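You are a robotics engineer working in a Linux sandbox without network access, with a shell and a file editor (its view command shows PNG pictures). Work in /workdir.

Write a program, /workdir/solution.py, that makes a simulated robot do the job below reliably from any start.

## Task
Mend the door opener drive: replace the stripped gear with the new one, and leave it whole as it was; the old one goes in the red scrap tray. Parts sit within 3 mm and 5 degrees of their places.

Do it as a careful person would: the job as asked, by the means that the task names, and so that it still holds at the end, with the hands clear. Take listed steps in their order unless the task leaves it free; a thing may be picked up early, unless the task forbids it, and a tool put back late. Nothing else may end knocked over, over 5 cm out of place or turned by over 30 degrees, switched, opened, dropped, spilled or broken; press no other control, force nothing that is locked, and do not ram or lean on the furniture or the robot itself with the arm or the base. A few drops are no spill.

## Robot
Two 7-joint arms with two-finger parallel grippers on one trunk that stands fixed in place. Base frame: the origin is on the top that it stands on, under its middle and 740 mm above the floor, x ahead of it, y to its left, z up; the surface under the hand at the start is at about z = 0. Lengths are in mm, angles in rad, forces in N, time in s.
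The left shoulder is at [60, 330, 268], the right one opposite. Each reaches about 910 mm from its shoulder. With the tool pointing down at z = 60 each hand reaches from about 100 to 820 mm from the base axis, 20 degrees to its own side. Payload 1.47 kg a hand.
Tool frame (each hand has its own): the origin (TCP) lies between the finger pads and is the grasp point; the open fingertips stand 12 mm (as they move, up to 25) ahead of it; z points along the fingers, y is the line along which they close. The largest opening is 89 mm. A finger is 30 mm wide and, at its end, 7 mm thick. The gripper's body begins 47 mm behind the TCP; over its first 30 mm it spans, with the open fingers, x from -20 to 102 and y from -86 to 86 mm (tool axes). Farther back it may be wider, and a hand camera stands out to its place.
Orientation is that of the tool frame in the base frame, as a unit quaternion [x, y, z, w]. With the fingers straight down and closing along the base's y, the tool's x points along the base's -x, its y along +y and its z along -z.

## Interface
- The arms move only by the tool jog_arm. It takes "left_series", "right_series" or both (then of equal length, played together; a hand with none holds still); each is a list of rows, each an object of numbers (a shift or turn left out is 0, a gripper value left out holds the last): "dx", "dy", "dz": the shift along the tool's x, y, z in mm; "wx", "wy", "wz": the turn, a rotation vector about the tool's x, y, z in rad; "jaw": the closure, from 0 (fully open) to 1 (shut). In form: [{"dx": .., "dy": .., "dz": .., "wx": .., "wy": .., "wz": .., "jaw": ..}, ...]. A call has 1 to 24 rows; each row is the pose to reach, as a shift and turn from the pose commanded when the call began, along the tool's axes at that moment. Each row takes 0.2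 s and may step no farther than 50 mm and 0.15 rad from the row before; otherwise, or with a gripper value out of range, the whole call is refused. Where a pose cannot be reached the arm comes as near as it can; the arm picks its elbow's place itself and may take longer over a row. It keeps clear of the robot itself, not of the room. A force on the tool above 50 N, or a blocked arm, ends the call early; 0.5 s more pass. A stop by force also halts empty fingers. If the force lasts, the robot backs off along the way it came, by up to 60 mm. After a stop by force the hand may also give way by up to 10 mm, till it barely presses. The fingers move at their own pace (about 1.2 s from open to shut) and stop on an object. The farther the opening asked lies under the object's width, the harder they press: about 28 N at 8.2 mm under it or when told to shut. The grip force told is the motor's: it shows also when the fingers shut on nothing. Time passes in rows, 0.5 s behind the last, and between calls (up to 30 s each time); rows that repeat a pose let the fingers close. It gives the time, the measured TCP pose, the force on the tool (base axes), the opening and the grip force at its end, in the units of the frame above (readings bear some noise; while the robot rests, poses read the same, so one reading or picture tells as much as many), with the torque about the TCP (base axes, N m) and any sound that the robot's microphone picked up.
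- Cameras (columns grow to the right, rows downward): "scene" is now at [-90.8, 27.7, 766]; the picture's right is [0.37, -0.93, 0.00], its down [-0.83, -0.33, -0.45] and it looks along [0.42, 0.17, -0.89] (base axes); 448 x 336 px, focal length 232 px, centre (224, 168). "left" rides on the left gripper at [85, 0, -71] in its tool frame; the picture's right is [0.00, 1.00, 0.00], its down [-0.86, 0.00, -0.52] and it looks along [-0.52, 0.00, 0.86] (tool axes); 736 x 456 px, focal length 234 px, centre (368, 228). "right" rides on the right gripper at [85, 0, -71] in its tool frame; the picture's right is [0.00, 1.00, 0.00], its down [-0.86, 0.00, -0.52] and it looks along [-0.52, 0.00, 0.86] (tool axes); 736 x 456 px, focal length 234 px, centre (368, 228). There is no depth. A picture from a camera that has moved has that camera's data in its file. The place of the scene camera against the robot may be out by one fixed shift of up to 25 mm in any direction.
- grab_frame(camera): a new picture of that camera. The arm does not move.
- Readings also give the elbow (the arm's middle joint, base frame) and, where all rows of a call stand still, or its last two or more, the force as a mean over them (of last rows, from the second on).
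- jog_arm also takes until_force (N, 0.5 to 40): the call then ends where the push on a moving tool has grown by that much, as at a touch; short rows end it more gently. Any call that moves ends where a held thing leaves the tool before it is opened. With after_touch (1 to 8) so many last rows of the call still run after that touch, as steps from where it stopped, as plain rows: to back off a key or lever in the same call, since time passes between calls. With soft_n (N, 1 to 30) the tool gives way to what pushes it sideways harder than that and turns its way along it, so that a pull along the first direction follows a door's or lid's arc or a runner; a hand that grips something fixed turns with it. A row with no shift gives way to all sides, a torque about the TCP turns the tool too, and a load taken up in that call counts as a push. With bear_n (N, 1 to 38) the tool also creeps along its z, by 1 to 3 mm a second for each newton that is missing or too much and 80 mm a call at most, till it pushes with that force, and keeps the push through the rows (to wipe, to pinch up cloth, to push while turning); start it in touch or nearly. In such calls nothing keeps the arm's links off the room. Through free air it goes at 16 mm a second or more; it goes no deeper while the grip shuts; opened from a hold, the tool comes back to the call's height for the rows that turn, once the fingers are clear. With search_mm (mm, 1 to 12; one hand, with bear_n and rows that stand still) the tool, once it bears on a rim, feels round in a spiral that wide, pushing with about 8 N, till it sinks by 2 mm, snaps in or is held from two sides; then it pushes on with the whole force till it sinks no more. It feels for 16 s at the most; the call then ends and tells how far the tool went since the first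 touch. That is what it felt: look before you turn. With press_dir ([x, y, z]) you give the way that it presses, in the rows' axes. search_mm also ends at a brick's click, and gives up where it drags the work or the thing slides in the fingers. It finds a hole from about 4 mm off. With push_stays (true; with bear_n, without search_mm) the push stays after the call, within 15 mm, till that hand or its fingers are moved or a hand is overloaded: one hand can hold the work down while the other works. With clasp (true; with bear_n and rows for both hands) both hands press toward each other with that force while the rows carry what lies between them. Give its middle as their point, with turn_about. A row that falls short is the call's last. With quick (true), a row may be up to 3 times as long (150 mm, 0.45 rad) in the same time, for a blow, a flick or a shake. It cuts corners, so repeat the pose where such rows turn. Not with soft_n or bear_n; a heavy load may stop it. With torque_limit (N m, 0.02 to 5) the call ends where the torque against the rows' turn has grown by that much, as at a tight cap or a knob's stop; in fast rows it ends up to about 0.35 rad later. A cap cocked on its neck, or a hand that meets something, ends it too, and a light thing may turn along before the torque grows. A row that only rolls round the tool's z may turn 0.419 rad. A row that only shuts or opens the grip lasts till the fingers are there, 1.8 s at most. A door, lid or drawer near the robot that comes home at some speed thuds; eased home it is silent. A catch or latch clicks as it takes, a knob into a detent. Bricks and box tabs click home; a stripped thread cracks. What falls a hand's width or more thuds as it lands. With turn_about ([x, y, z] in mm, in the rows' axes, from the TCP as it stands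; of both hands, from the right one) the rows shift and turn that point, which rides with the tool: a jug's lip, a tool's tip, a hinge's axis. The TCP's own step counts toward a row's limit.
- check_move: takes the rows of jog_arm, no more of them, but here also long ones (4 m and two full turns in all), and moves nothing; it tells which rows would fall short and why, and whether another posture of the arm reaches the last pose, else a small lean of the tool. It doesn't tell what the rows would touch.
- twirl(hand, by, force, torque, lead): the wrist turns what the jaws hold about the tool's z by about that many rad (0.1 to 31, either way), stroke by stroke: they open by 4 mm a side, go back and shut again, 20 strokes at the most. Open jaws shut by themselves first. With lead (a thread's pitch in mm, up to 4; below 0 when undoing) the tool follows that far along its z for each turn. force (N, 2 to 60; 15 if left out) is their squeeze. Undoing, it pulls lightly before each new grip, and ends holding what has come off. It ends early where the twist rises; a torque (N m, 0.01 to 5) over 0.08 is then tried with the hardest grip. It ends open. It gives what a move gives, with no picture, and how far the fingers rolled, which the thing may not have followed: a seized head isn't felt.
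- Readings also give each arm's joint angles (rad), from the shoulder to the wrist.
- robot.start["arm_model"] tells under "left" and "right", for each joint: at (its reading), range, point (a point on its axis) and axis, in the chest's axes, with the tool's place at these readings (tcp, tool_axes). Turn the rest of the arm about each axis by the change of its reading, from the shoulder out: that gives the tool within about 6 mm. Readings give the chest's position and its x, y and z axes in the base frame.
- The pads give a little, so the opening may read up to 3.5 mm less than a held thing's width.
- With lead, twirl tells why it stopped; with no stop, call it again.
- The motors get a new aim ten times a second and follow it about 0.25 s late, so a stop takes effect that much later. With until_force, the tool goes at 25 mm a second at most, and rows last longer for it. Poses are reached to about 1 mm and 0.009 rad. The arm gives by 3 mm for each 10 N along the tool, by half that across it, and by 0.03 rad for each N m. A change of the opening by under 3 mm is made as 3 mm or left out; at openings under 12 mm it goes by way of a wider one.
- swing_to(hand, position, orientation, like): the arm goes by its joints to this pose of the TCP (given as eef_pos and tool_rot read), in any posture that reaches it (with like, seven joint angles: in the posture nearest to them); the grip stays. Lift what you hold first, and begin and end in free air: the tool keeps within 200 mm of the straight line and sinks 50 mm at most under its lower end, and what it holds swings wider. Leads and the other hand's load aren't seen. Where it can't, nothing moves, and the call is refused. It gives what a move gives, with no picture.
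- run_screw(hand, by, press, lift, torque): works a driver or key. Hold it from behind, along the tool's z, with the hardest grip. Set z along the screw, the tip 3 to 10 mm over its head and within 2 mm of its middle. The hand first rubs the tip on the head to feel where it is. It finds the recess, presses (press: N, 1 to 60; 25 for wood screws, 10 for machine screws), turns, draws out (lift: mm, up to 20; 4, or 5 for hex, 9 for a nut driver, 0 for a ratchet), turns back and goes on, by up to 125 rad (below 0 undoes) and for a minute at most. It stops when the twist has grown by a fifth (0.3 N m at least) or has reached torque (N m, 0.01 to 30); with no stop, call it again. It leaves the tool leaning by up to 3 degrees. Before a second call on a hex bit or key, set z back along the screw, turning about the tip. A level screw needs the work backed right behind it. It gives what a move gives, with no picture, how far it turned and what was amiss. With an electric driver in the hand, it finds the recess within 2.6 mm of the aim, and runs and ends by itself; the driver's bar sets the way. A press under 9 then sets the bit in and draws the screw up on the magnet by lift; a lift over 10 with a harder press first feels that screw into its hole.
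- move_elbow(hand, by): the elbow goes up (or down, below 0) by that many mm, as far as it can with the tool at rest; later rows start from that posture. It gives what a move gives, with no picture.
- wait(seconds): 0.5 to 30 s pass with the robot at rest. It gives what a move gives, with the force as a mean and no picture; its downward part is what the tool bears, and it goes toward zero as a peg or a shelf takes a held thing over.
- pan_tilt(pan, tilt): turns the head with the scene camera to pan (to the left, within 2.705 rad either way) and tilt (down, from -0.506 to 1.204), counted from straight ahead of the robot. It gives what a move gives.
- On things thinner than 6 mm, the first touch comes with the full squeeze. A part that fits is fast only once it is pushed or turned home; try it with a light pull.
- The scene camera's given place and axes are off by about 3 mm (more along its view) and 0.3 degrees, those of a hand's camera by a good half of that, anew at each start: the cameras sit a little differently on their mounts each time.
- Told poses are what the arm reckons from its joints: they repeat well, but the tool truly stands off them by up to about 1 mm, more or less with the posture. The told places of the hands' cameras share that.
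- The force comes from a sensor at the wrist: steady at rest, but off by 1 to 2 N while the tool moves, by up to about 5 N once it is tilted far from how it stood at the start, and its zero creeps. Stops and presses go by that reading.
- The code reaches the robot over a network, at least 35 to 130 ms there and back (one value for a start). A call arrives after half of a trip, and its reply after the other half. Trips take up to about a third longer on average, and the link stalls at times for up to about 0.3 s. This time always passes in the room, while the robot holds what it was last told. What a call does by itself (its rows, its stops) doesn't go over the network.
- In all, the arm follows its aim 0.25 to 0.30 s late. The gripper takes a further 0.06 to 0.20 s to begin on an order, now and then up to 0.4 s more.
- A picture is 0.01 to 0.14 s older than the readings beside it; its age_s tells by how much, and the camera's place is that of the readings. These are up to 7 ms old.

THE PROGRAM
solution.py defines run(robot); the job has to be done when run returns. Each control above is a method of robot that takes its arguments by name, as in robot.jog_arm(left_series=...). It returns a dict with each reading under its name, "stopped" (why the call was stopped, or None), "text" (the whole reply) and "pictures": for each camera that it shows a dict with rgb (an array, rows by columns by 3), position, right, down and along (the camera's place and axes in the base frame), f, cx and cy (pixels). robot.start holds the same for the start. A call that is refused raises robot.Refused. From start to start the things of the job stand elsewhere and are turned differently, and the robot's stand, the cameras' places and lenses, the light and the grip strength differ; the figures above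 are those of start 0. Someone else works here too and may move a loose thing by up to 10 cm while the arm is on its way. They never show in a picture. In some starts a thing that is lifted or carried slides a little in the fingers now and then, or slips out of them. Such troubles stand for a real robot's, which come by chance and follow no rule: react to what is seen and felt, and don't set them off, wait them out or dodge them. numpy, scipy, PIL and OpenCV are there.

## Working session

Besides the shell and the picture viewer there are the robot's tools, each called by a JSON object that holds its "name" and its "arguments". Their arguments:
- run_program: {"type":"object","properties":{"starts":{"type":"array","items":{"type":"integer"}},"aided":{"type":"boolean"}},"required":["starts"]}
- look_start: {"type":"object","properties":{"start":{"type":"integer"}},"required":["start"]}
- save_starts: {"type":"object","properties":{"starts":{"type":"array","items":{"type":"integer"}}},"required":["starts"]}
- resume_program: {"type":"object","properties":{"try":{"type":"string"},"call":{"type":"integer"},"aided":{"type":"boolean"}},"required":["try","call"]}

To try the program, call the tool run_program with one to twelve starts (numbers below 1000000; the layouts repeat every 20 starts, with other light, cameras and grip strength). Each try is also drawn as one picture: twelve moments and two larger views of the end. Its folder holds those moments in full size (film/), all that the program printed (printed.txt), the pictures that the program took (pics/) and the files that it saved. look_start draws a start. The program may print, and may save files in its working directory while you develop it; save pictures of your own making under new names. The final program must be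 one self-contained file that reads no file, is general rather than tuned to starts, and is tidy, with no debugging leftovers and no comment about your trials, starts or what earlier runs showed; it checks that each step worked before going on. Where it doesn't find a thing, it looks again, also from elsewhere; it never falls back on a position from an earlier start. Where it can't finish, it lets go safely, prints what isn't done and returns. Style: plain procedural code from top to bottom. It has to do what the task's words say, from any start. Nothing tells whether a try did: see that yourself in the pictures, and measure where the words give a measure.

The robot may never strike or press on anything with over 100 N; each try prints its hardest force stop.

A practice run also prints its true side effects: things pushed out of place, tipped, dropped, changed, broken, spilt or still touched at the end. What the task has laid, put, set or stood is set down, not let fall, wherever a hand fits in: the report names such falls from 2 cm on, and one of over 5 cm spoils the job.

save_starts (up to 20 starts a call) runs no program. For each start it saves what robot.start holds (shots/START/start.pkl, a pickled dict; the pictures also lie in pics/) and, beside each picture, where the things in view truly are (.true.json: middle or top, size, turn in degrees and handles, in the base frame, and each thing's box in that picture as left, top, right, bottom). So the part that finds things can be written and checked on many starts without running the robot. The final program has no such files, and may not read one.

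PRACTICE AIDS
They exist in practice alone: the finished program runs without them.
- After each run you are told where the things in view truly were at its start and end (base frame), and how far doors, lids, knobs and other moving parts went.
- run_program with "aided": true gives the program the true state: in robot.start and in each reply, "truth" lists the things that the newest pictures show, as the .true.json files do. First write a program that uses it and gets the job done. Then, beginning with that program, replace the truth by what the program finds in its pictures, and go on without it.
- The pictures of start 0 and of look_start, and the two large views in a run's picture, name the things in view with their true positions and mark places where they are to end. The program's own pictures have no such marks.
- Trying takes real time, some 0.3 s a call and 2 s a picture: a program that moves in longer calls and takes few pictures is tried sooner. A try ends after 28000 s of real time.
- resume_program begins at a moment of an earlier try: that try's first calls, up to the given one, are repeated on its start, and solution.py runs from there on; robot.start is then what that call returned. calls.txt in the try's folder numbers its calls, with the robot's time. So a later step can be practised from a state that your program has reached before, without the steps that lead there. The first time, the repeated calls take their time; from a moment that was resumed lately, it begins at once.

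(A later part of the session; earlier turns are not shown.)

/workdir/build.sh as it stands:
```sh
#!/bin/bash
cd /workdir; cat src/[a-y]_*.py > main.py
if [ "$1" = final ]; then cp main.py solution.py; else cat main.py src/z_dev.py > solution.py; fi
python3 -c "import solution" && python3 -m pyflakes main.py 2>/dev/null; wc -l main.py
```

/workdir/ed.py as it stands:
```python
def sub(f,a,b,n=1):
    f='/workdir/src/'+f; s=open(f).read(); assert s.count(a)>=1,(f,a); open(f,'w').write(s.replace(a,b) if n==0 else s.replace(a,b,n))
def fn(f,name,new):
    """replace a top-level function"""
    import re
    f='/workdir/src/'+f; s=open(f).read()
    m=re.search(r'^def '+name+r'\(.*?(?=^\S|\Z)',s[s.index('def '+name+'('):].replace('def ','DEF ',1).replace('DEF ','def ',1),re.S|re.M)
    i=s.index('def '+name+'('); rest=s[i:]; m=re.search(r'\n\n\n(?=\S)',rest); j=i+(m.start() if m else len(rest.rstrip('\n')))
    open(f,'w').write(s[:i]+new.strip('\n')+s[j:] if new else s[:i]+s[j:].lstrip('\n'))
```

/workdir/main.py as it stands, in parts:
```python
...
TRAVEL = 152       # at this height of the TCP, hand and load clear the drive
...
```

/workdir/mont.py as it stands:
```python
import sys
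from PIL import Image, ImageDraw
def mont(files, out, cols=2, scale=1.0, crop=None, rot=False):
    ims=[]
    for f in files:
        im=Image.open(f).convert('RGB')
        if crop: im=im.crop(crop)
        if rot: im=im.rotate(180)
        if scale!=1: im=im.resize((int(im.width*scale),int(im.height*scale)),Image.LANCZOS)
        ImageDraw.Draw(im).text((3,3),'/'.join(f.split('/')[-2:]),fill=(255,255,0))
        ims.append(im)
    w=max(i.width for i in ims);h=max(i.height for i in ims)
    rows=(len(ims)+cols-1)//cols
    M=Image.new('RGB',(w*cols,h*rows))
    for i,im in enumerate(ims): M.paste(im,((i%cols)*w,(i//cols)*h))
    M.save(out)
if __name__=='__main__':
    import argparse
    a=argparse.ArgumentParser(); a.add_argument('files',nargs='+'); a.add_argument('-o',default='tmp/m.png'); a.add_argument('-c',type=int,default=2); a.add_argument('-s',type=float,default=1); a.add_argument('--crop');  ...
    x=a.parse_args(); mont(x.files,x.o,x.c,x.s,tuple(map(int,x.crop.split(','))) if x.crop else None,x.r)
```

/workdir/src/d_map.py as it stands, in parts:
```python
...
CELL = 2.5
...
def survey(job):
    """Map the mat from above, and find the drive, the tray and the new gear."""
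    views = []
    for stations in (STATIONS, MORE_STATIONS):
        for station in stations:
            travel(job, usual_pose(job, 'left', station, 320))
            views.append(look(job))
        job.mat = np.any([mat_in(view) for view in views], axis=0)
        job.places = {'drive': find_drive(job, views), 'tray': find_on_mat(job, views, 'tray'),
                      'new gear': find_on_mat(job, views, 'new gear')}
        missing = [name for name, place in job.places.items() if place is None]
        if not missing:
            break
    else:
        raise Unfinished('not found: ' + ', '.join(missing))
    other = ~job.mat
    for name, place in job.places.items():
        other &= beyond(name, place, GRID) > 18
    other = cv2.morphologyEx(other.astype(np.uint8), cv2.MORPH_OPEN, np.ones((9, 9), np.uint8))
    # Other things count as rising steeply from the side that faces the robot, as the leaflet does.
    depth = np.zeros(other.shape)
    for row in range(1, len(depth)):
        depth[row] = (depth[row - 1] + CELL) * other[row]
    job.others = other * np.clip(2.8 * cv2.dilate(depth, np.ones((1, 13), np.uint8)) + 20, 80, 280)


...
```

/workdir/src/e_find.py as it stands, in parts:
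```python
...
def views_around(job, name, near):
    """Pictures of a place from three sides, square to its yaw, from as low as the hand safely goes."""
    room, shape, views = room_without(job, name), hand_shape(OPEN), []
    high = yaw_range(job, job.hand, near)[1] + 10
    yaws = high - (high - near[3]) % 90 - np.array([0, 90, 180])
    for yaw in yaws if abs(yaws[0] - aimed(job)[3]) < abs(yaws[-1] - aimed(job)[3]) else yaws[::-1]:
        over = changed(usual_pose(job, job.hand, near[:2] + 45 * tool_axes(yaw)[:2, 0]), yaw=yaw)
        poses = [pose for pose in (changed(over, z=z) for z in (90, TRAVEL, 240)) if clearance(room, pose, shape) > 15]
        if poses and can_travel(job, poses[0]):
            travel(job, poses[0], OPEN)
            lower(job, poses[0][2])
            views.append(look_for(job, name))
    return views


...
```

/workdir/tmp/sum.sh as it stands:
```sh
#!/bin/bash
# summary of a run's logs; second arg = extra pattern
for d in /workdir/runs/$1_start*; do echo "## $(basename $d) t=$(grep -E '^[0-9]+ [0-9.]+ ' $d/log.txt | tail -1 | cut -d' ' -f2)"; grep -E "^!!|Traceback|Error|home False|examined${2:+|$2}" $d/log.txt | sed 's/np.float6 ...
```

{"name": "run_program", "arguments": {"starts": [46,12,16,5,11,3], "aided": true}}

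```text
start 46: the program ran to its end; ended at 688 s after 448 calls; force stops 0; side effects: none; picture: runs/019_start46/film.png
truly, at the start (base frame, mm): new gear middle [489.0, 219.0, 15.0], turned -77.0 degrees; blue limit pinion middle [380.0, 0.0, 82.0], turned -90.0 degrees; bearing bridge middle [380.0, 0.0, 75.0], turned -90.0 degrees; red shaft cap middle [380.0, 0.0, 97.0], turned -90.0 degrees; stripped gear middle [380.0, 0.0, 37.0], turned -90.0 degrees; scrap tray top [228.0, -202.0, 4.0], turned -70.0 degrees; leaflet middle [656.0, -75.0, 133.0], turned -90.0 degrees; red scrap tray middle [228.0, -202.0, 13.0], turned -70.0 degrees
truly, at the end (base frame, mm): new gear middle [380.0, 0.0, 37.0], turned -18.0 degrees; blue limit pinion middle [380.0, 0.0, 82.0], turned 57.0 degrees; bearing bridge middle [380.0, 0.0, 75.0], turned -90.0 degrees; red shaft cap middle [380.0, 0.0, 97.0], turned -90.0 degrees; stripped gear middle [231.0, -201.0, 19.0], turned -52.0 degrees; scrap tray top [228.0, -202.0, 4.0], turned -70.0 degrees; leaflet middle [656.0, -75.0, 133.0], turned -90.0 degrees; red scrap tray middle [228.0, -202.0, 13.0], turned -70.0 degrees
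INJECTED drop
INJECTED drop
INJECTED drop
INJECTED drop
INJECTED drop
The drive is mended, and the stripped gear lies in the tray.

start 12: the program ran to its end; ended at 102 s after 83 calls; force stops 0; side effects: none; picture: runs/019_start12/film.png
truly, at the start (base frame, mm): new gear middle [336.0, 473.0, 15.0], turned -109.0 degrees; blue limit pinion middle [330.0, 300.0, 82.0], turned -90.0 degrees; bearing bridge middle [330.0, 300.0, 75.0], turned -90.0 degrees; red shaft cap middle [330.0, 300.0, 97.0], turned -90.0 degrees; stripped gear middle [330.0, 300.0, 37.0], turned -90.0 degrees; scrap tray top [197.0, -7.0, 4.0], turned -53.0 degrees; leaflet middle [614.0, 403.0, 133.0], turned -91.0 degrees; red scrap tray middle [197.0, -7.0, 13.0], turned -53.0 degrees
truly, at the end (base frame, mm): bearing bridge middle [330.0, 300.0, 75.0], turned -90.0 degrees; stripped gear middle [330.0, 300.0, 37.0], turned -90.0 degrees; scrap tray top [197.0, -7.0, 4.0], turned -53.0 degrees; red scrap tray middle [197.0, -7.0, 13.0], turned -53.0 degrees
INJECTED drop
@82 Stopped: the pinion could not be found. Not done: pinion to the mat, bridge to the mat, collar to the mat, stripped gear to the tray, new gear to the shaft, collar to the shaft, bridge to the shaft, pinion to the shaft, cap to the shaft

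start 16: the program ran to its end; ended at 101 s after 82 calls; force stops 0; side effects: none; picture: runs/019_start16/film.png
truly, at the start (base frame, mm): new gear middle [426.0, 309.0, 15.0], turned -20.0 degrees; blue limit pinion middle [380.0, 100.0, 82.0], turned -90.0 degrees; bearing bridge middle [380.0, 100.0, 75.0], turned -90.0 degrees; red shaft cap middle [380.0, 100.0, 97.0], turned -90.0 degrees; stripped gear middle [380.0, 100.0, 37.0], turned -90.0 degrees; scrap tray top [179.0, -88.0, 4.0], turned -122.0 degrees; leaflet middle [648.0, 170.0, 133.0], turned -89.0 degrees; red scrap tray middle [179.0, -88.0, 13.0], turned -122.0 degrees; ear defenders middle [650.0, 650.0, 41.0], turned -70.0 degrees
truly, at the end (base frame, mm): blue limit pinion middle [447.0, 671.0, 7.0], turned -82.0 degrees; scrap tray top [179.0, -88.0, 4.0], turned -122.0 degrees; red scrap tray middle [179.0, -88.0, 13.0], turned -122.0 degrees
INJECTED drop
@81 Stopped: the pinion could not be found. Not done: pinion to the mat, bridge to the mat, collar to the mat, stripped gear to the tray, new gear to the shaft, collar to the shaft, bridge to the shaft, pinion to the shaft, cap to the shaft

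start 5: the program ran to its end; ended at 518 s after 329 calls; force stops 0; side effects: none; picture: runs/019_start5/film.png
truly, at the start (base frame, mm): new gear middle [351.0, 359.0, 15.0], turned -125.0 degrees; blue limit pinion middle [330.0, 50.0, 82.0], turned -90.0 degrees; bearing bridge middle [330.0, 50.0, 75.0], turned -90.0 degrees; red shaft cap middle [330.0, 50.0, 97.0], turned -90.0 degrees; stripped gear middle [330.0, 50.0, 37.0], turned -90.0 degrees; scrap tray top [335.0, -312.0, 4.0], turned -56.0 degrees; leaflet middle [536.0, 170.0, 133.0], turned -87.0 degrees; red scrap tray middle [335.0, -312.0, 13.0], turned -56.0 degrees
truly, at the end (base frame, mm): 
INJECTED drop
INJECTED drop
INJECTED drop
INJECTED drop
INJECTED drop
@327 Stopped: the bridge lies upside down, and is too long to be tipped over. Not done: bridge to the shaft, pinion to the shaft, cap to the shaft

start 11: the program ran to its end; ended at 663 s after 428 calls; force stops 0; side effects: none; picture: runs/019_start11/film.png
truly, at the start (base frame, mm): new gear middle [287.0, 279.0, 15.0], turned 67.0 degrees; blue limit pinion middle [330.0, 50.0, 82.0], turned -90.0 degrees; bearing bridge middle [330.0, 50.0, 75.0], turned -90.0 degrees; red shaft cap middle [330.0, 50.0, 97.0], turned -90.0 degrees; stripped gear middle [330.0, 50.0, 37.0], turned -90.0 degrees; scrap tray top [235.0, -246.0, 4.0], turned -102.0 degrees; red scrap tray middle [235.0, -246.0, 13.0], turned -102.0 degrees; leaflet middle [607.0, 45.0, 133.0], turned -88.0 degrees
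truly, at the end (base frame, mm): new gear middle [330.0, 50.0, 37.0], turned 135.0 degrees; blue limit pinion middle [330.0, 50.0, 82.0], turned 91.0 degrees; bearing bridge middle [330.0, 50.0, 75.0], turned -90.0 degrees; red shaft cap middle [330.0, 50.0, 97.0], turned -90.0 degrees; stripped gear middle [236.0, -245.0, 19.0], turned -54.0 degrees; scrap tray top [235.0, -246.0, 4.0], turned -102.0 degrees; leaflet middle [607.0, 45.0, 133.0], turned -88.0 degrees; red scrap tray middle [235.0, -246.0, 13.0], turned -102.0 degrees
INJECTED drop
INJECTED drop
INJECTED drop
INJECTED drop
INJECTED drop
The drive is mended, and the stripped gear lies in the tray.

start 3: the program ran to its end; ended at 657 s after 411 calls; force stops 0; side effects: none; picture: runs/019_start3/film.png
truly, at the start (base frame, mm): new gear middle [338.0, 488.0, 15.0], turned -161.0 degrees; blue limit pinion middle [380.0, 300.0, 82.0], turned -90.0 degrees; bearing bridge middle [380.0, 300.0, 75.0], turned -90.0 degrees; red shaft cap middle [380.0, 300.0, 97.0], turned -90.0 degrees; stripped gear middle [380.0, 300.0, 37.0], turned -90.0 degrees; scrap tray top [434.0, -49.0, 4.0], turned -110.0 degrees; leaflet middle [595.0, 318.0, 133.0], turned -91.0 degrees; red scrap tray middle [434.0, -49.0, 13.0], turned -110.0 degrees
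truly, at the end (base frame, mm): new gear middle [380.0, 300.0, 37.0], turned -104.0 degrees; blue limit pinion middle [380.0, 300.0, 82.0], turned 81.0 degrees; bearing bridge middle [380.0, 300.0, 75.0], turned -90.0 degrees; red shaft cap middle [380.0, 300.0, 97.0], turned -89.0 degrees; stripped gear middle [433.0, -50.0, 19.0], turned -85.0 degrees; scrap tray top [434.0, -49.0, 4.0], turned -110.0 degrees; leaflet middle [595.0, 318.0, 133.0], turned -91.0 degrees; red scrap tray middle [434.0, -49.0, 13.0], turned -110.0 degrees
INJECTED drop
INJECTED drop
INJECTED drop
INJECTED drop
INJECTED drop
The drive is mended, and the stripped gear lies in the tray.
```

```bash
cd /workdir && tmp/sum.sh 019 "INJECT |DUMP" | grep -v "Setback INJ" | cut -c1-120; grep -A22 "INJECT pinion" runs/019_start12/log.txt | cut -c1-150;  grep -A30 "INJECT pinion" runs/019_start16/log.txt | grep -E "PIC|check"| cut -c1-150
```

```text
## 019_start11 t=662.4
 INJECT pinion tumble [420. 340. 152. -90. 33.7]
 DUMP pinion None
 examined [418.3 449.4 0. -90. 0. ] 0.92
 INJECT stripped gear tumble [375. 310. 152. -90. 69.6]
 DUMP stripped gear None
 examined [375.1 346.9 0. -90. 0. ] 0.91
 INJECT new gear tumble [390. 310. 152. -90. 42.1]
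 DUMP new gear None
 examined [388.2 315. 0. -90. 0. ] 0.86
 INJECT collar tumble [480. 325. 152. -90. 40.9]
 DUMP collar None
 examined [480.5 368.1 0. -90. 0. ] 0.9
 INJECT bridge flat [420. 325. 152. -90. 0.]
 DUMP bridge None
 examined [415. 326.1 0. 95.3 0. ] 0.92
## 019_start12 t=101.7
 INJECT pinion tumble [450. 520. 152. -90. 21.5]
 DUMP pinion ([450.0, 650.0, 7.0], [0.0, 14.0], 180, 92.0)
 DUMP pinion ([450.0, 650.0, 7.0], [0.0, 14.0], 180, 92.0)
!! Unfinished the pinion could not be found
## 019_start16 t=100.9
 INJECT pinion tumble [480. 430. 152. -90. 28.5]
 DUMP pinion ([447.0, 671.0, 7.0], [0.0, 14.0], 0, -82.0)
 DUMP pinion ([447.0, 671.0, 7.0], [0.0, 14.0], 0, -82.0)
!! Unfinished the pinion could not be found
## 019_start3 t=656.4
 INJECT pinion tumble [ 240. -5. 152. -101.8 63.6]
 DUMP pinion ([203.0, -133.0, 7.0], [0.0, 14.0], 180, 59.0)
 examined [ 201.5 -132.9 0. -101.8 0. ] 0.93
 INJECT stripped gear tumble [510. 595. 152. -90. 53.3]
 DUMP stripped gear ([509.0, 606.0, 15.0], [0.0, 30.0], 0, -90.0)
 examined [508.9 604. 0. -90. 0. ] 0.92
 INJECT new gear tumble [390. 550. 152. -90. 42.1]
 DUMP new gear ([387.0, 570.0, 15.0], [0.0, 30.0], 0, -164.0)
 examined [386.6 568.3 0. -90. 0. ] 0.88
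 INJECT collar tumble [330. 475. 152. -90. 28.8]
 DUMP collar None
 examined [326.3 562.8 0. -90. 0. ] 0.93
 INJECT bridge flat [285. 535. 152. -90. 0.]
 DUMP bridge ([249.0, 558.0, 10.0], [0.0, 20.0], 0, -117.0)
 examined [ 248.7 557. 0. -116.7 0. ] 0.91
## 019_start46 t=687.6
 INJECT pinion tumble [360. 340. 152. -90. 63.4]
 DUMP pinion None
 examined [324.4 153.5 0. -90. 0. ] 0.92
 INJECT stripped gear tumble [390. 220. 152. -90. 34.5]
 DUMP stripped gear None
 examined [380.6 234.2 0. -90. 0. ] 0.9
 INJECT new gear tumble [480. 295. 152. -90. 44.3]
 DUMP new gear None
 examined [480.1 319.5 0. -90. 0. ] 0.87
 INJECT collar tumble [495. 205. 152. -90. 52.3]
 DUMP collar None
 examined [485.5 130.5 0. -90. 0. ] 0.92
 INJECT bridge flat [450. 190. 152. -90. 0.]
 DUMP bridge None
 examined [ 502.3 184.7 0. -108. 0. ] 0.94
## 019_start5 t=517.9
 INJECT pinion tumble [420. 460. 152. -90. 32.]
 DUMP pinion None
 examined [412.2 531. 0. -90. 0. ] 0.89
 INJECT stripped gear tumble [420. 610. 152. -90. 31.6]
 DUMP stripped gear None
 examined [420.8 622.7 0. -90. 0. ] 0.9
 INJECT new gear tumble [360. 430. 152. -90. 50.8]
 DUMP new gear None
 examined [354.1 450.3 0. -90. 0. ] 0.84
 INJECT collar tumble [315. 490. 152. -90. 22.2]
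 DUMP collar None
 examined [321.5 584.8 0. -90. 0. ] 0.91
 INJECT bridge flat [540. 445. 152. -90. 0.]
 DUMP bridge None
 examined [ 448. 441.9 0. -138.3 -180. ] 0.93
!! Unfinished the bridge lies upside down, and is too long to be tipped over
   INJECT pinion tumble [450.  520.  152.  -90.   21.5]
45 65.5 jaws<_drop<_inject l [450.3 520.  152. ] F [ 0.  -0.2 -0.3] w 41.5  thud
46 66.9 jaws<_inject l [450.3 520.  152. ] F [ 0.  -0.2 -0.4] w 0.0  
47 PIC _peek true [450.0, 650.0, 7.0] [0.0, 14.0] tilt 180 yaw 92.0  
48 68.4 jaws<recover l [450.3 520.  152. ] F [ 0.1 -0.3 -0.2] w 36.7  
50 69.8 travel<search<recover l [450.4 520.5 151.7] F [-0.1  0.2  0.1] w 88.7  
51 70.8 travel<search<recover l [449.1 530.1 201.6] F [-0.3  0.1 -0.1] w 88.7  
52 PIC look_for<search true [450.0, 650.0, 7.0] [0.0, 14.0] tilt 180 yaw 92.0  
   DUMP pinion ([450.0, 650.0, 7.0], [0.0, 14.0], 180, 92.0)
54 76.6 travel<search<recover l [449.1 530.  303.1] F [-0.3  0.2  0. ] w 88.7  
55 78.0 travel<search<recover l [450.  530.4 319.3] F [-0.1  0.4  0.2] w 88.7  
56 PIC look_for<search true [450.0, 650.0, 7.0] [0.0, 14.0] tilt 180 yaw 92.0  
57 check left hand would fall short: row 14, 15, 16, 17, 18, 19 (row 14: joint 7 at its end (1 is at the shoulder); short by 2.0 mm and 1.152 rad; ano
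   DUMP pinion ([450.0, 650.0, 7.0], [0.0, 14.0], 180, 92.0)
59 83.8 travel<search<recover l [346.6 504.7 320. ] F [-0.1  0.3  0.2] w 88.7  
60 85.1 travel<search<recover l [329.1 500.8 319.6] F [0.  0.1 0.1] w 88.7  
61 PIC look_for<search true [450.0, 650.0, 7.0] [0.0, 14.0] tilt 180 yaw 92.0  
63 87.5 travel<search<recover l [398.9 401.  320.2] F [0.  0.3 0. ] w 88.7  
64 PIC look_for<search true [450.0, 650.0, 7.0] [0.0, 14.0] tilt 180 yaw 92.0  
66 90.6 travel<search<recover l [250.1 620.9 318.9] F [-0.3 -0.1  0.2] w 88.7  
67 PIC look_for<search true [450.0, 650.0, 7.0] [0.0, 14.0] tilt 180 yaw 92.0  
69 94.2 travel<search<recover l [329.  281.6 320.1] F [0.  0.2 0.1] w 88.7  
70 PIC look_for<search true [450.0, 650.0, 7.0] [0.0, 14.0] tilt 180 yaw 92.0  
47 PIC _peek true [447.0, 671.0, 7.0] [0.0, 14.0] tilt 0 yaw -82.0  
52 PIC look_for<search true [447.0, 671.0, 7.0] [0.0, 14.0] tilt 0 yaw -82.0  
56 PIC look_for<search true [447.0, 671.0, 7.0] [0.0, 14.0] tilt 0 yaw -82.0  
60 PIC look_for<search true [447.0, 671.0, 7.0] [0.0, 14.0] tilt 0 yaw -82.0  
63 PIC look_for<search true [447.0, 671.0, 7.0] [0.0, 14.0] tilt 0 yaw -82.0  
66 PIC look_for<search true [447.0, 671.0, 7.0] [0.0, 14.0] tilt 0 yaw -82.0  
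69 PIC look_for<search true [447.0, 671.0, 7.0] [0.0, 14.0] tilt 0 yaw -82.0  
72 PIC look_for<search true [447.0, 671.0, 7.0] [0.0, 14.0] tilt 0 yaw -82.0  
75 PIC look_for<search true [447.0, 671.0, 7.0] [0.0, 14.0] tilt 0 yaw -82.0  
78 PIC look_for<search true [447.0, 671.0, 7.0] [0.0, 14.0] tilt 0 yaw -82.0  
81 PIC look_for<search true [447.0, 671.0, 7.0] [0.0, 14.0] tilt 0 yaw -82.0  
```

```bash
cd /workdir && python3 - <<'E'
from ed import sub
sub('d_map.py',"""    # Other things count as rising steeply from the side that faces the robot, as the leaflet does.
    depth = np.zeros(other.shape)
    for row in range(1, len(depth)):
        depth[row] = (depth[row - 1] + CELL) * other[row]
    job.others = other * np.clip(2.8 * cv2.dilate(depth, np.ones((1, 13), np.uint8)) + 20, 80, 280)
""","""    # Other things on the mat count as rising steeply from the side that faces the robot, as the leaflet does.
    depth = np.zeros(other.shape)
    for row in range(1, len(depth)):
        depth[row] = (depth[row - 1] + CELL) * other[row]
    depth *= np.cumsum(job.mat, axis=0) > 60
    job.others = other * np.clip(2.8 * cv2.dilate(depth, np.ones((1, 13), np.uint8)) + 20, 80, 280)
""")
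sub('e_find.py',"for z in (90, TRAVEL, 240))","for z in (90, TRAVEL, 230, 310))")
E
: > mode.txt; ./build.sh; grep -A25 "INJECT bridge" runs/019_start5/log.txt | grep -E "PIC|thud" | cut -c1-150; python3 mont.py $(ls runs/019_start5/v*.png | tail -7 | head -6) -o tmp/o.png -c 3 -s 0.7
```

```text
1080 main.py
319 PIC _peek   
323 PIC look_for<search   
327 PIC look_for<views_around   
329 PIC    
```

View /workdir/tmp/o.png

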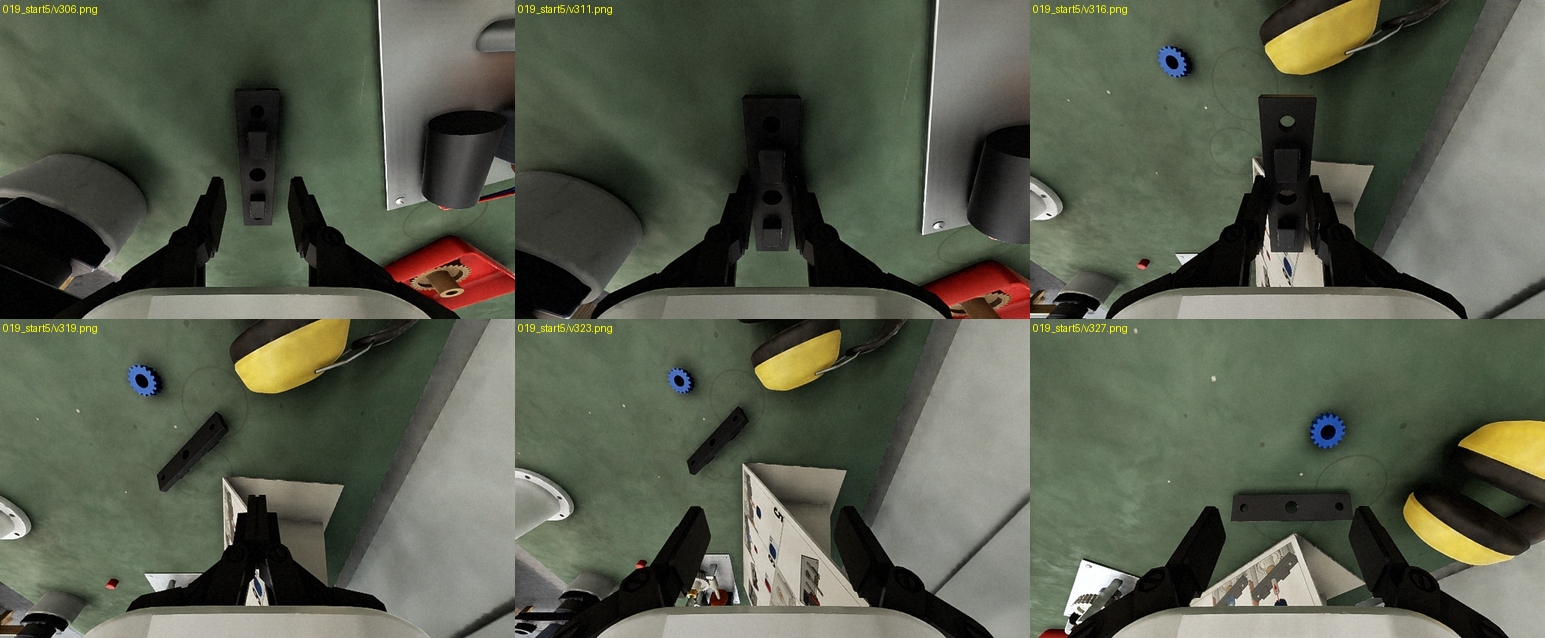

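{"name": "run_program", "arguments": {"starts": [60,61,62,63,64,65,66,67,68,69,70,71], "aided": true}}

```text
start 60: the program ran to its end; ended at 394 s after 255 calls; force stops 0; side effects: none; picture: runs/020_start60/film.png
truly, at the start (base frame, mm): new gear middle [361.0, 436.0, 15.0], turned 72.0 degrees; blue limit pinion middle [380.0, 250.0, 82.0], turned -90.0 degrees; bearing bridge middle [380.0, 250.0, 75.0], turned -90.0 degrees; red shaft cap middle [380.0, 250.0, 97.0], turned -90.0 degrees; stripped gear middle [380.0, 250.0, 37.0], turned -90.0 degrees; scrap tray top [261.0, -35.0, 4.0], turned -121.0 degrees; red scrap tray middle [261.0, -35.0, 13.0], turned -121.0 degrees; leaflet middle [641.0, 255.0, 133.0], turned -93.0 degrees; ear defenders middle [650.0, 800.0, 41.0], turned -70.0 degrees
truly, at the end (base frame, mm): new gear middle [380.0, 250.0, 37.0], turned 73.0 degrees; blue limit pinion middle [380.0, 250.0, 82.0], turned -81.0 degrees; bearing bridge middle [380.0, 250.0, 75.0], turned -90.0 degrees; red shaft cap middle [380.0, 250.0, 97.0], turned -79.0 degrees; stripped gear middle [261.0, -34.0, 19.0], turned -101.0 degrees; scrap tray top [261.0, -35.0, 4.0], turned -121.0 degrees; leaflet middle [641.0, 255.0, 133.0], turned -93.0 degrees; red scrap tray middle [261.0, -35.0, 13.0], turned -121.0 degrees
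The drive is mended, and the stripped gear lies in the tray.

start 61: the program ran to its end; ended at 399 s after 267 calls; force stops 0; side effects: none; picture: runs/020_start61/film.png
truly, at the start (base frame, mm): new gear middle [423.0, 243.0, 15.0], turned -30.0 degrees; blue limit pinion middle [380.0, 0.0, 82.0], turned -90.0 degrees; bearing bridge middle [380.0, 0.0, 75.0], turned -90.0 degrees; red shaft cap middle [380.0, 0.0, 97.0], turned -90.0 degrees; stripped gear middle [380.0, 0.0, 37.0], turned -90.0 degrees; scrap tray top [227.0, -231.0, 4.0], turned -76.0 degrees; red scrap tray middle [227.0, -231.0, 13.0], turned -76.0 degrees; leaflet middle [617.0, 37.0, 133.0], turned -88.0 degrees
truly, at the end (base frame, mm): new gear middle [380.0, 0.0, 37.0], turned -24.0 degrees; blue limit pinion middle [381.0, 0.0, 82.0], turned -90.0 degrees; bearing bridge middle [380.0, 0.0, 75.0], turned -90.0 degrees; red shaft cap middle [380.0, 0.0, 97.0], turned -90.0 degrees; stripped gear middle [226.0, -227.0, 19.0], turned -114.0 degrees; scrap tray top [227.0, -231.0, 4.0], turned -76.0 degrees; leaflet middle [617.0, 37.0, 133.0], turned -88.0 degrees; red scrap tray middle [227.0, -231.0, 13.0], turned -76.0 degrees
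The drive is mended, and the stripped gear lies in the tray.

start 62: the program ran to its end; ended at 411 s after 256 calls; force stops 0; side effects: none; picture: runs/020_start62/film.png
truly, at the start (base frame, mm): new gear middle [306.0, 555.0, 15.0], turned -43.0 degrees; blue limit pinion middle [280.0, 300.0, 82.0], turned -90.0 degrees; bearing bridge middle [280.0, 300.0, 75.0], turned -90.0 degrees; red shaft cap middle [280.0, 300.0, 97.0], turned -90.0 degrees; stripped gear middle [280.0, 300.0, 37.0], turned -90.0 degrees; scrap tray top [330.0, -58.0, 4.0], turned -124.0 degrees; leaflet middle [511.0, 302.0, 133.0], turned -83.0 degrees; red scrap tray middle [330.0, -58.0, 13.0], turned -124.0 degrees; hinge middle [597.0, -232.0, 4.0], turned -60.0 degrees
truly, at the end (base frame, mm): new gear middle [280.0, 300.0, 37.0], turned -43.0 degrees; blue limit pinion middle [280.0, 299.0, 82.0], turned -89.0 degrees; bearing bridge middle [280.0, 300.0, 75.0], turned -90.0 degrees; red shaft cap middle [280.0, 300.0, 97.0], turned -90.0 degrees; stripped gear middle [329.0, -57.0, 19.0], turned -95.0 degrees; scrap tray top [330.0, -58.0, 4.0], turned -124.0 degrees; leaflet middle [511.0, 302.0, 133.0], turned -83.0 degrees; red scrap tray middle [330.0, -58.0, 13.0], turned -124.0 degrees
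The drive is mended, and the stripped gear lies in the tray.

start 63: the program ran to its end; ended at 440 s after 297 calls; force stops 0; side effects: none; picture: runs/020_start63/film.png
truly, at the start (base frame, mm): new gear middle [338.0, 488.0, 15.0], turned -161.0 degrees; blue limit pinion middle [380.0, 300.0, 82.0], turned -90.0 degrees; bearing bridge middle [380.0, 300.0, 75.0], turned -90.0 degrees; red shaft cap middle [380.0, 300.0, 97.0], turned -90.0 degrees; stripped gear middle [380.0, 300.0, 37.0], turned -90.0 degrees; scrap tray top [434.0, -49.0, 4.0], turned -110.0 degrees; red scrap tray middle [434.0, -49.0, 13.0], turned -110.0 degrees; leaflet middle [595.0, 319.0, 133.0], turned -91.0 degrees
truly, at the end (base frame, mm): new gear middle [380.0, 300.0, 37.0], turned -163.0 degrees; blue limit pinion middle [380.0, 300.0, 82.0], turned -91.0 degrees; bearing bridge middle [380.0, 300.0, 75.0], turned -90.0 degrees; red shaft cap middle [380.0, 300.0, 97.0], turned -35.0 degrees; stripped gear middle [435.0, -50.0, 19.0], turned -85.0 degrees; scrap tray top [434.0, -49.0, 4.0], turned -110.0 degrees; leaflet middle [595.0, 319.0, 133.0], turned -91.0 degrees; red scrap tray middle [434.0, -49.0, 13.0], turned -110.0 degrees
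@238 the cap is no longer where it was
The drive is mended, and the stripped gear lies in the tray.

start 64: the program ran to its end; ended at 480 s after 293 calls; force stops 0; side effects: none; picture: runs/020_start64/film.png
truly, at the start (base frame, mm): new gear middle [181.0, 217.0, 15.0], turned 52.0 degrees; blue limit pinion middle [330.0, 150.0, 82.0], turned -90.0 degrees; bearing bridge middle [330.0, 150.0, 75.0], turned -90.0 degrees; red shaft cap middle [330.0, 150.0, 97.0], turned -90.0 degrees; stripped gear middle [330.0, 150.0, 37.0], turned -90.0 degrees; scrap tray top [343.0, -215.0, 4.0], turned -111.0 degrees; leaflet middle [548.0, 83.0, 133.0], turned -90.0 degrees; red scrap tray middle [343.0, -215.0, 13.0], turned -111.0 degrees
truly, at the end (base frame, mm): new gear middle [330.0, 150.0, 37.0], turned 123.0 degrees; blue limit pinion middle [330.0, 150.0, 82.0], turned -90.0 degrees; bearing bridge middle [330.0, 150.0, 75.0], turned -90.0 degrees; red shaft cap middle [330.0, 150.0, 97.0], turned -90.0 degrees; stripped gear middle [346.0, -214.0, 19.0], turned -93.0 degrees; scrap tray top [343.0, -215.0, 4.0], turned -111.0 degrees; leaflet middle [548.0, 83.0, 133.0], turned -90.0 degrees; red scrap tray middle [343.0, -215.0, 13.0], turned -111.0 degrees
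The drive is mended, and the stripped gear lies in the tray.

start 65: the program ran to its end; ended at 879 s after 603 calls; force stops 0; side effects: none; picture: runs/020_start65/film.png
truly, at the start (base frame, mm): new gear middle [351.0, 359.0, 15.0], turned -125.0 degrees; blue limit pinion middle [330.0, 50.0, 82.0], turned -90.0 degrees; bearing bridge middle [330.0, 50.0, 75.0], turned -90.0 degrees; red shaft cap middle [330.0, 50.0, 97.0], turned -90.0 degrees; stripped gear middle [330.0, 50.0, 37.0], turned -90.0 degrees; scrap tray top [335.0, -312.0, 4.0], turned -56.0 degrees; leaflet middle [536.0, 170.0, 133.0], turned -87.0 degrees; red scrap tray middle [335.0, -312.0, 13.0], turned -56.0 degrees
truly, at the end (base frame, mm): new gear middle [411.0, 429.0, 15.0], turned -130.0 degrees; bronze thrust collar middle [166.0, 42.0, 6.0], turned -110.0 degrees; blue limit pinion middle [300.0, 192.0, 7.0], turned -90.0 degrees; bearing bridge middle [169.0, -112.0, 10.0], turned -112.0 degrees; red shaft cap middle [181.0, 102.0, 8.0], turned -102.0 degrees; stripped gear middle [333.0, -314.0, 19.0], turned 163.0 degrees; scrap tray top [335.0, -312.0, 4.0], turned -56.0 degrees; ear defenders middle [600.0, 600.0, 41.0], turned -70.0 degrees; leaflet middle [536.0, 170.0, 133.0], turned -87.0 degrees; red scrap tray middle [335.0, -312.0, 13.0], turned -56.0 degrees
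@58 the bridge slipped out of the fingers
@141 the new gear is no longer where it was
@169 the jaws did not close on the new gear
@197 the jaws did not close on the new gear
@225 the jaws did not close on the new gear
@254 the jaws did not close on the new gear
@281 the jaws did not close on the new gear
@312 the jaws did not close on the new gear
@343 the jaws did not close on the new gear
@375 the jaws did not close on the new gear
@410 the jaws did not close on the new gear
@442 the jaws did not close on the new gear
@474 the jaws did not close on the new gear
@505 the jaws did not close on the new gear
@537 the jaws did not close on the new gear
@569 the jaws did not close on the new gear
@600 the jaws did not close on the new gear
@600 Stopped: the new gear could not be brought to the shaft. Not done: new gear to the shaft, collar to the shaft, bridge to the shaft, pinion to the shaft, cap to the shaft
@601 the left arm did not get where it was sent: stopped in row 9 (left hand): the held thing left the tool; the commanded pose is now the measured one

start 66: the program ran to its end; ended at 434 s after 287 calls; force stops 0; side effects: none; picture: runs/020_start66/film.png
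truly, at the start (base frame, mm): new gear middle [489.0, 219.0, 15.0], turned -77.0 degrees; blue limit pinion middle [380.0, 0.0, 82.0], turned -90.0 degrees; bearing bridge middle [380.0, 0.0, 75.0], turned -90.0 degrees; red shaft cap middle [380.0, 0.0, 97.0], turned -90.0 degrees; stripped gear middle [380.0, 0.0, 37.0], turned -90.0 degrees; scrap tray top [228.0, -202.0, 4.0], turned -70.0 degrees; red scrap tray middle [228.0, -202.0, 13.0], turned -70.0 degrees; leaflet middle [656.0, -74.0, 133.0], turned -90.0 degrees
truly, at the end (base frame, mm): new gear middle [380.0, 0.0, 37.0], turned -77.0 degrees; blue limit pinion middle [380.0, 0.0, 82.0], turned -90.0 degrees; bearing bridge middle [380.0, 0.0, 75.0], turned -90.0 degrees; red shaft cap middle [380.0, 0.0, 97.0], turned -90.0 degrees; stripped gear middle [229.0, -203.0, 19.0], turned -112.0 degrees; scrap tray top [228.0, -202.0, 4.0], turned -70.0 degrees; leaflet middle [656.0, -74.0, 133.0], turned -90.0 degrees; red scrap tray middle [228.0, -202.0, 13.0], turned -70.0 degrees
@169 the bridge is no longer where it was
The drive is mended, and the stripped gear lies in the tray.

start 67: the program ran to its end; ended at 381 s after 257 calls; force stops 0; side effects: none; picture: runs/020_start67/film.png
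truly, at the start (base frame, mm): new gear middle [425.0, 261.0, 15.0], turned -15.0 degrees; blue limit pinion middle [380.0, 0.0, 82.0], turned -90.0 degrees; bearing bridge middle [380.0, 0.0, 75.0], turned -90.0 degrees; red shaft cap middle [380.0, 0.0, 97.0], turned -90.0 degrees; stripped gear middle [380.0, 0.0, 37.0], turned -90.0 degrees; scrap tray top [186.0, -196.0, 4.0], turned -107.0 degrees; red scrap tray middle [186.0, -196.0, 13.0], turned -107.0 degrees; leaflet middle [606.0, 67.0, 133.0], turned -89.0 degrees
truly, at the end (base frame, mm): new gear middle [380.0, 0.0, 37.0], turned -46.0 degrees; blue limit pinion middle [380.0, 0.0, 82.0], turned -88.0 degrees; bearing bridge middle [380.0, 0.0, 75.0], turned -90.0 degrees; red shaft cap middle [380.0, 0.0, 97.0], turned -90.0 degrees; stripped gear middle [184.0, -197.0, 19.0], turned -116.0 degrees; scrap tray top [186.0, -196.0, 4.0], turned -107.0 degrees; leaflet middle [606.0, 67.0, 133.0], turned -89.0 degrees; red scrap tray middle [186.0, -196.0, 13.0], turned -107.0 degrees
The drive is mended, and the stripped gear lies in the tray.

start 68: the program ran to its end; ended at 471 s after 296 calls; force stops 0; side effects: none; picture: runs/020_start68/film.png
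truly, at the start (base frame, mm): new gear middle [446.0, 272.0, 15.0], turned -134.0 degrees; blue limit pinion middle [380.0, 100.0, 82.0], turned -90.0 degrees; bearing bridge middle [380.0, 100.0, 75.0], turned -90.0 degrees; red shaft cap middle [380.0, 100.0, 97.0], turned -90.0 degrees; stripped gear middle [380.0, 100.0, 37.0], turned -90.0 degrees; scrap tray top [335.0, -248.0, 4.0], turned -114.0 degrees; red scrap tray middle [335.0, -248.0, 13.0], turned -114.0 degrees; leaflet middle [659.0, 122.0, 133.0], turned -88.0 degrees
truly, at the end (base frame, mm): new gear middle [380.0, 100.0, 37.0], turned -46.0 degrees; blue limit pinion middle [380.0, 100.0, 82.0], turned -90.0 degrees; bearing bridge middle [380.0, 100.0, 75.0], turned -90.0 degrees; red shaft cap middle [380.0, 100.0, 97.0], turned -90.0 degrees; stripped gear middle [328.0, -244.0, 19.0], turned -105.0 degrees; scrap tray top [335.0, -248.0, 4.0], turned -114.0 degrees; leaflet middle [659.0, 122.0, 133.0], turned -88.0 degrees; red scrap tray middle [335.0, -248.0, 13.0], turned -114.0 degrees
@121 the new gear slipped out of the fingers
The drive is mended, and the stripped gear lies in the tray.

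start 69: the program ran to its end; ended at 398 s after 248 calls; force stops 0; side effects: none; picture: runs/020_start69/film.png
truly, at the start (base frame, mm): new gear middle [303.0, 529.0, 15.0], turned -7.0 degrees; blue limit pinion middle [330.0, 300.0, 82.0], turned -90.0 degrees; bearing bridge middle [330.0, 300.0, 75.0], turned -90.0 degrees; red shaft cap middle [330.0, 300.0, 97.0], turned -90.0 degrees; stripped gear middle [330.0, 300.0, 37.0], turned -90.0 degrees; scrap tray top [177.0, -9.0, 4.0], turned -76.0 degrees; leaflet middle [595.0, 320.0, 133.0], turned -92.0 degrees; red scrap tray middle [177.0, -9.0, 13.0], turned -76.0 degrees; hinge middle [647.0, -232.0, 4.0], turned -60.0 degrees
truly, at the end (base frame, mm): new gear middle [330.0, 300.0, 37.0], turned -11.0 degrees; blue limit pinion middle [330.0, 300.0, 82.0], turned -90.0 degrees; bearing bridge middle [330.0, 300.0, 75.0], turned -90.0 degrees; red shaft cap middle [330.0, 300.0, 98.0], turned -90.0 degrees; stripped gear middle [178.0, -9.0, 19.0], turned -111.0 degrees; scrap tray top [177.0, -9.0, 4.0], turned -76.0 degrees; leaflet middle [595.0, 320.0, 133.0], turned -92.0 degrees; red scrap tray middle [177.0, -9.0, 13.0], turned -76.0 degrees
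The drive is mended, and the stripped gear lies in the tray.

start 70: the program ran to its end; ended at 452 s after 291 calls; force stops 0; side effects: none; picture: runs/020_start70/film.png
truly, at the start (base frame, mm): new gear middle [325.0, 491.0, 15.0], turned 89.0 degrees; blue limit pinion middle [330.0, 300.0, 82.0], turned -90.0 degrees; bearing bridge middle [330.0, 300.0, 75.0], turned -90.0 degrees; red shaft cap middle [330.0, 300.0, 97.0], turned -90.0 degrees; stripped gear middle [330.0, 300.0, 37.0], turned -90.0 degrees; scrap tray top [228.0, 10.0, 4.0], turned -121.0 degrees; red scrap tray middle [228.0, 10.0, 13.0], turned -121.0 degrees; leaflet middle [615.0, 392.0, 133.0], turned -93.0 degrees
truly, at the end (base frame, mm): new gear middle [330.0, 300.0, 37.0], turned 84.0 degrees; blue limit pinion middle [330.0, 300.0, 82.0], turned -79.0 degrees; bearing bridge middle [330.0, 300.0, 75.0], turned -90.0 degrees; red shaft cap middle [330.0, 300.0, 97.0], turned -90.0 degrees; stripped gear middle [228.0, 10.0, 19.0], turned -97.0 degrees; scrap tray top [228.0, 10.0, 4.0], turned -121.0 degrees; leaflet middle [615.0, 392.0, 133.0], turned -93.0 degrees; red scrap tray middle [228.0, 10.0, 13.0], turned -121.0 degrees
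@145 the collar is no longer where it was
The drive is mended, and the stripped gear lies in the tray.

start 71: the program ran to its end; ended at 493 s after 295 calls; force stops 0; side effects: none; picture: runs/020_start71/film.png
truly, at the start (base frame, mm): new gear middle [287.0, 279.0, 15.0], turned 67.0 degrees; blue limit pinion middle [330.0, 50.0, 82.0], turned -90.0 degrees; bearing bridge middle [330.0, 50.0, 75.0], turned -90.0 degrees; red shaft cap middle [330.0, 50.0, 97.0], turned -90.0 degrees; stripped gear middle [330.0, 50.0, 37.0], turned -90.0 degrees; scrap tray top [235.0, -246.0, 4.0], turned -102.0 degrees; leaflet middle [607.0, 45.0, 133.0], turned -88.0 degrees; red scrap tray middle [235.0, -246.0, 13.0], turned -102.0 degrees
truly, at the end (base frame, mm): new gear middle [330.0, 50.0, 37.0], turned 124.0 degrees; blue limit pinion middle [330.0, 50.0, 82.0], turned -89.0 degrees; bearing bridge middle [330.0, 50.0, 75.0], turned -90.0 degrees; red shaft cap middle [330.0, 50.0, 97.0], turned -89.0 degrees; stripped gear middle [233.0, -245.0, 19.0], turned -109.0 degrees; scrap tray top [235.0, -246.0, 4.0], turned -102.0 degrees; leaflet middle [607.0, 45.0, 133.0], turned -88.0 degrees; red scrap tray middle [235.0, -246.0, 13.0], turned -102.0 degrees
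@87 the stripped gear slipped out of the fingers
@115 the new gear is no longer where it was
The drive is mended, and the stripped gear lies in the tray.
```

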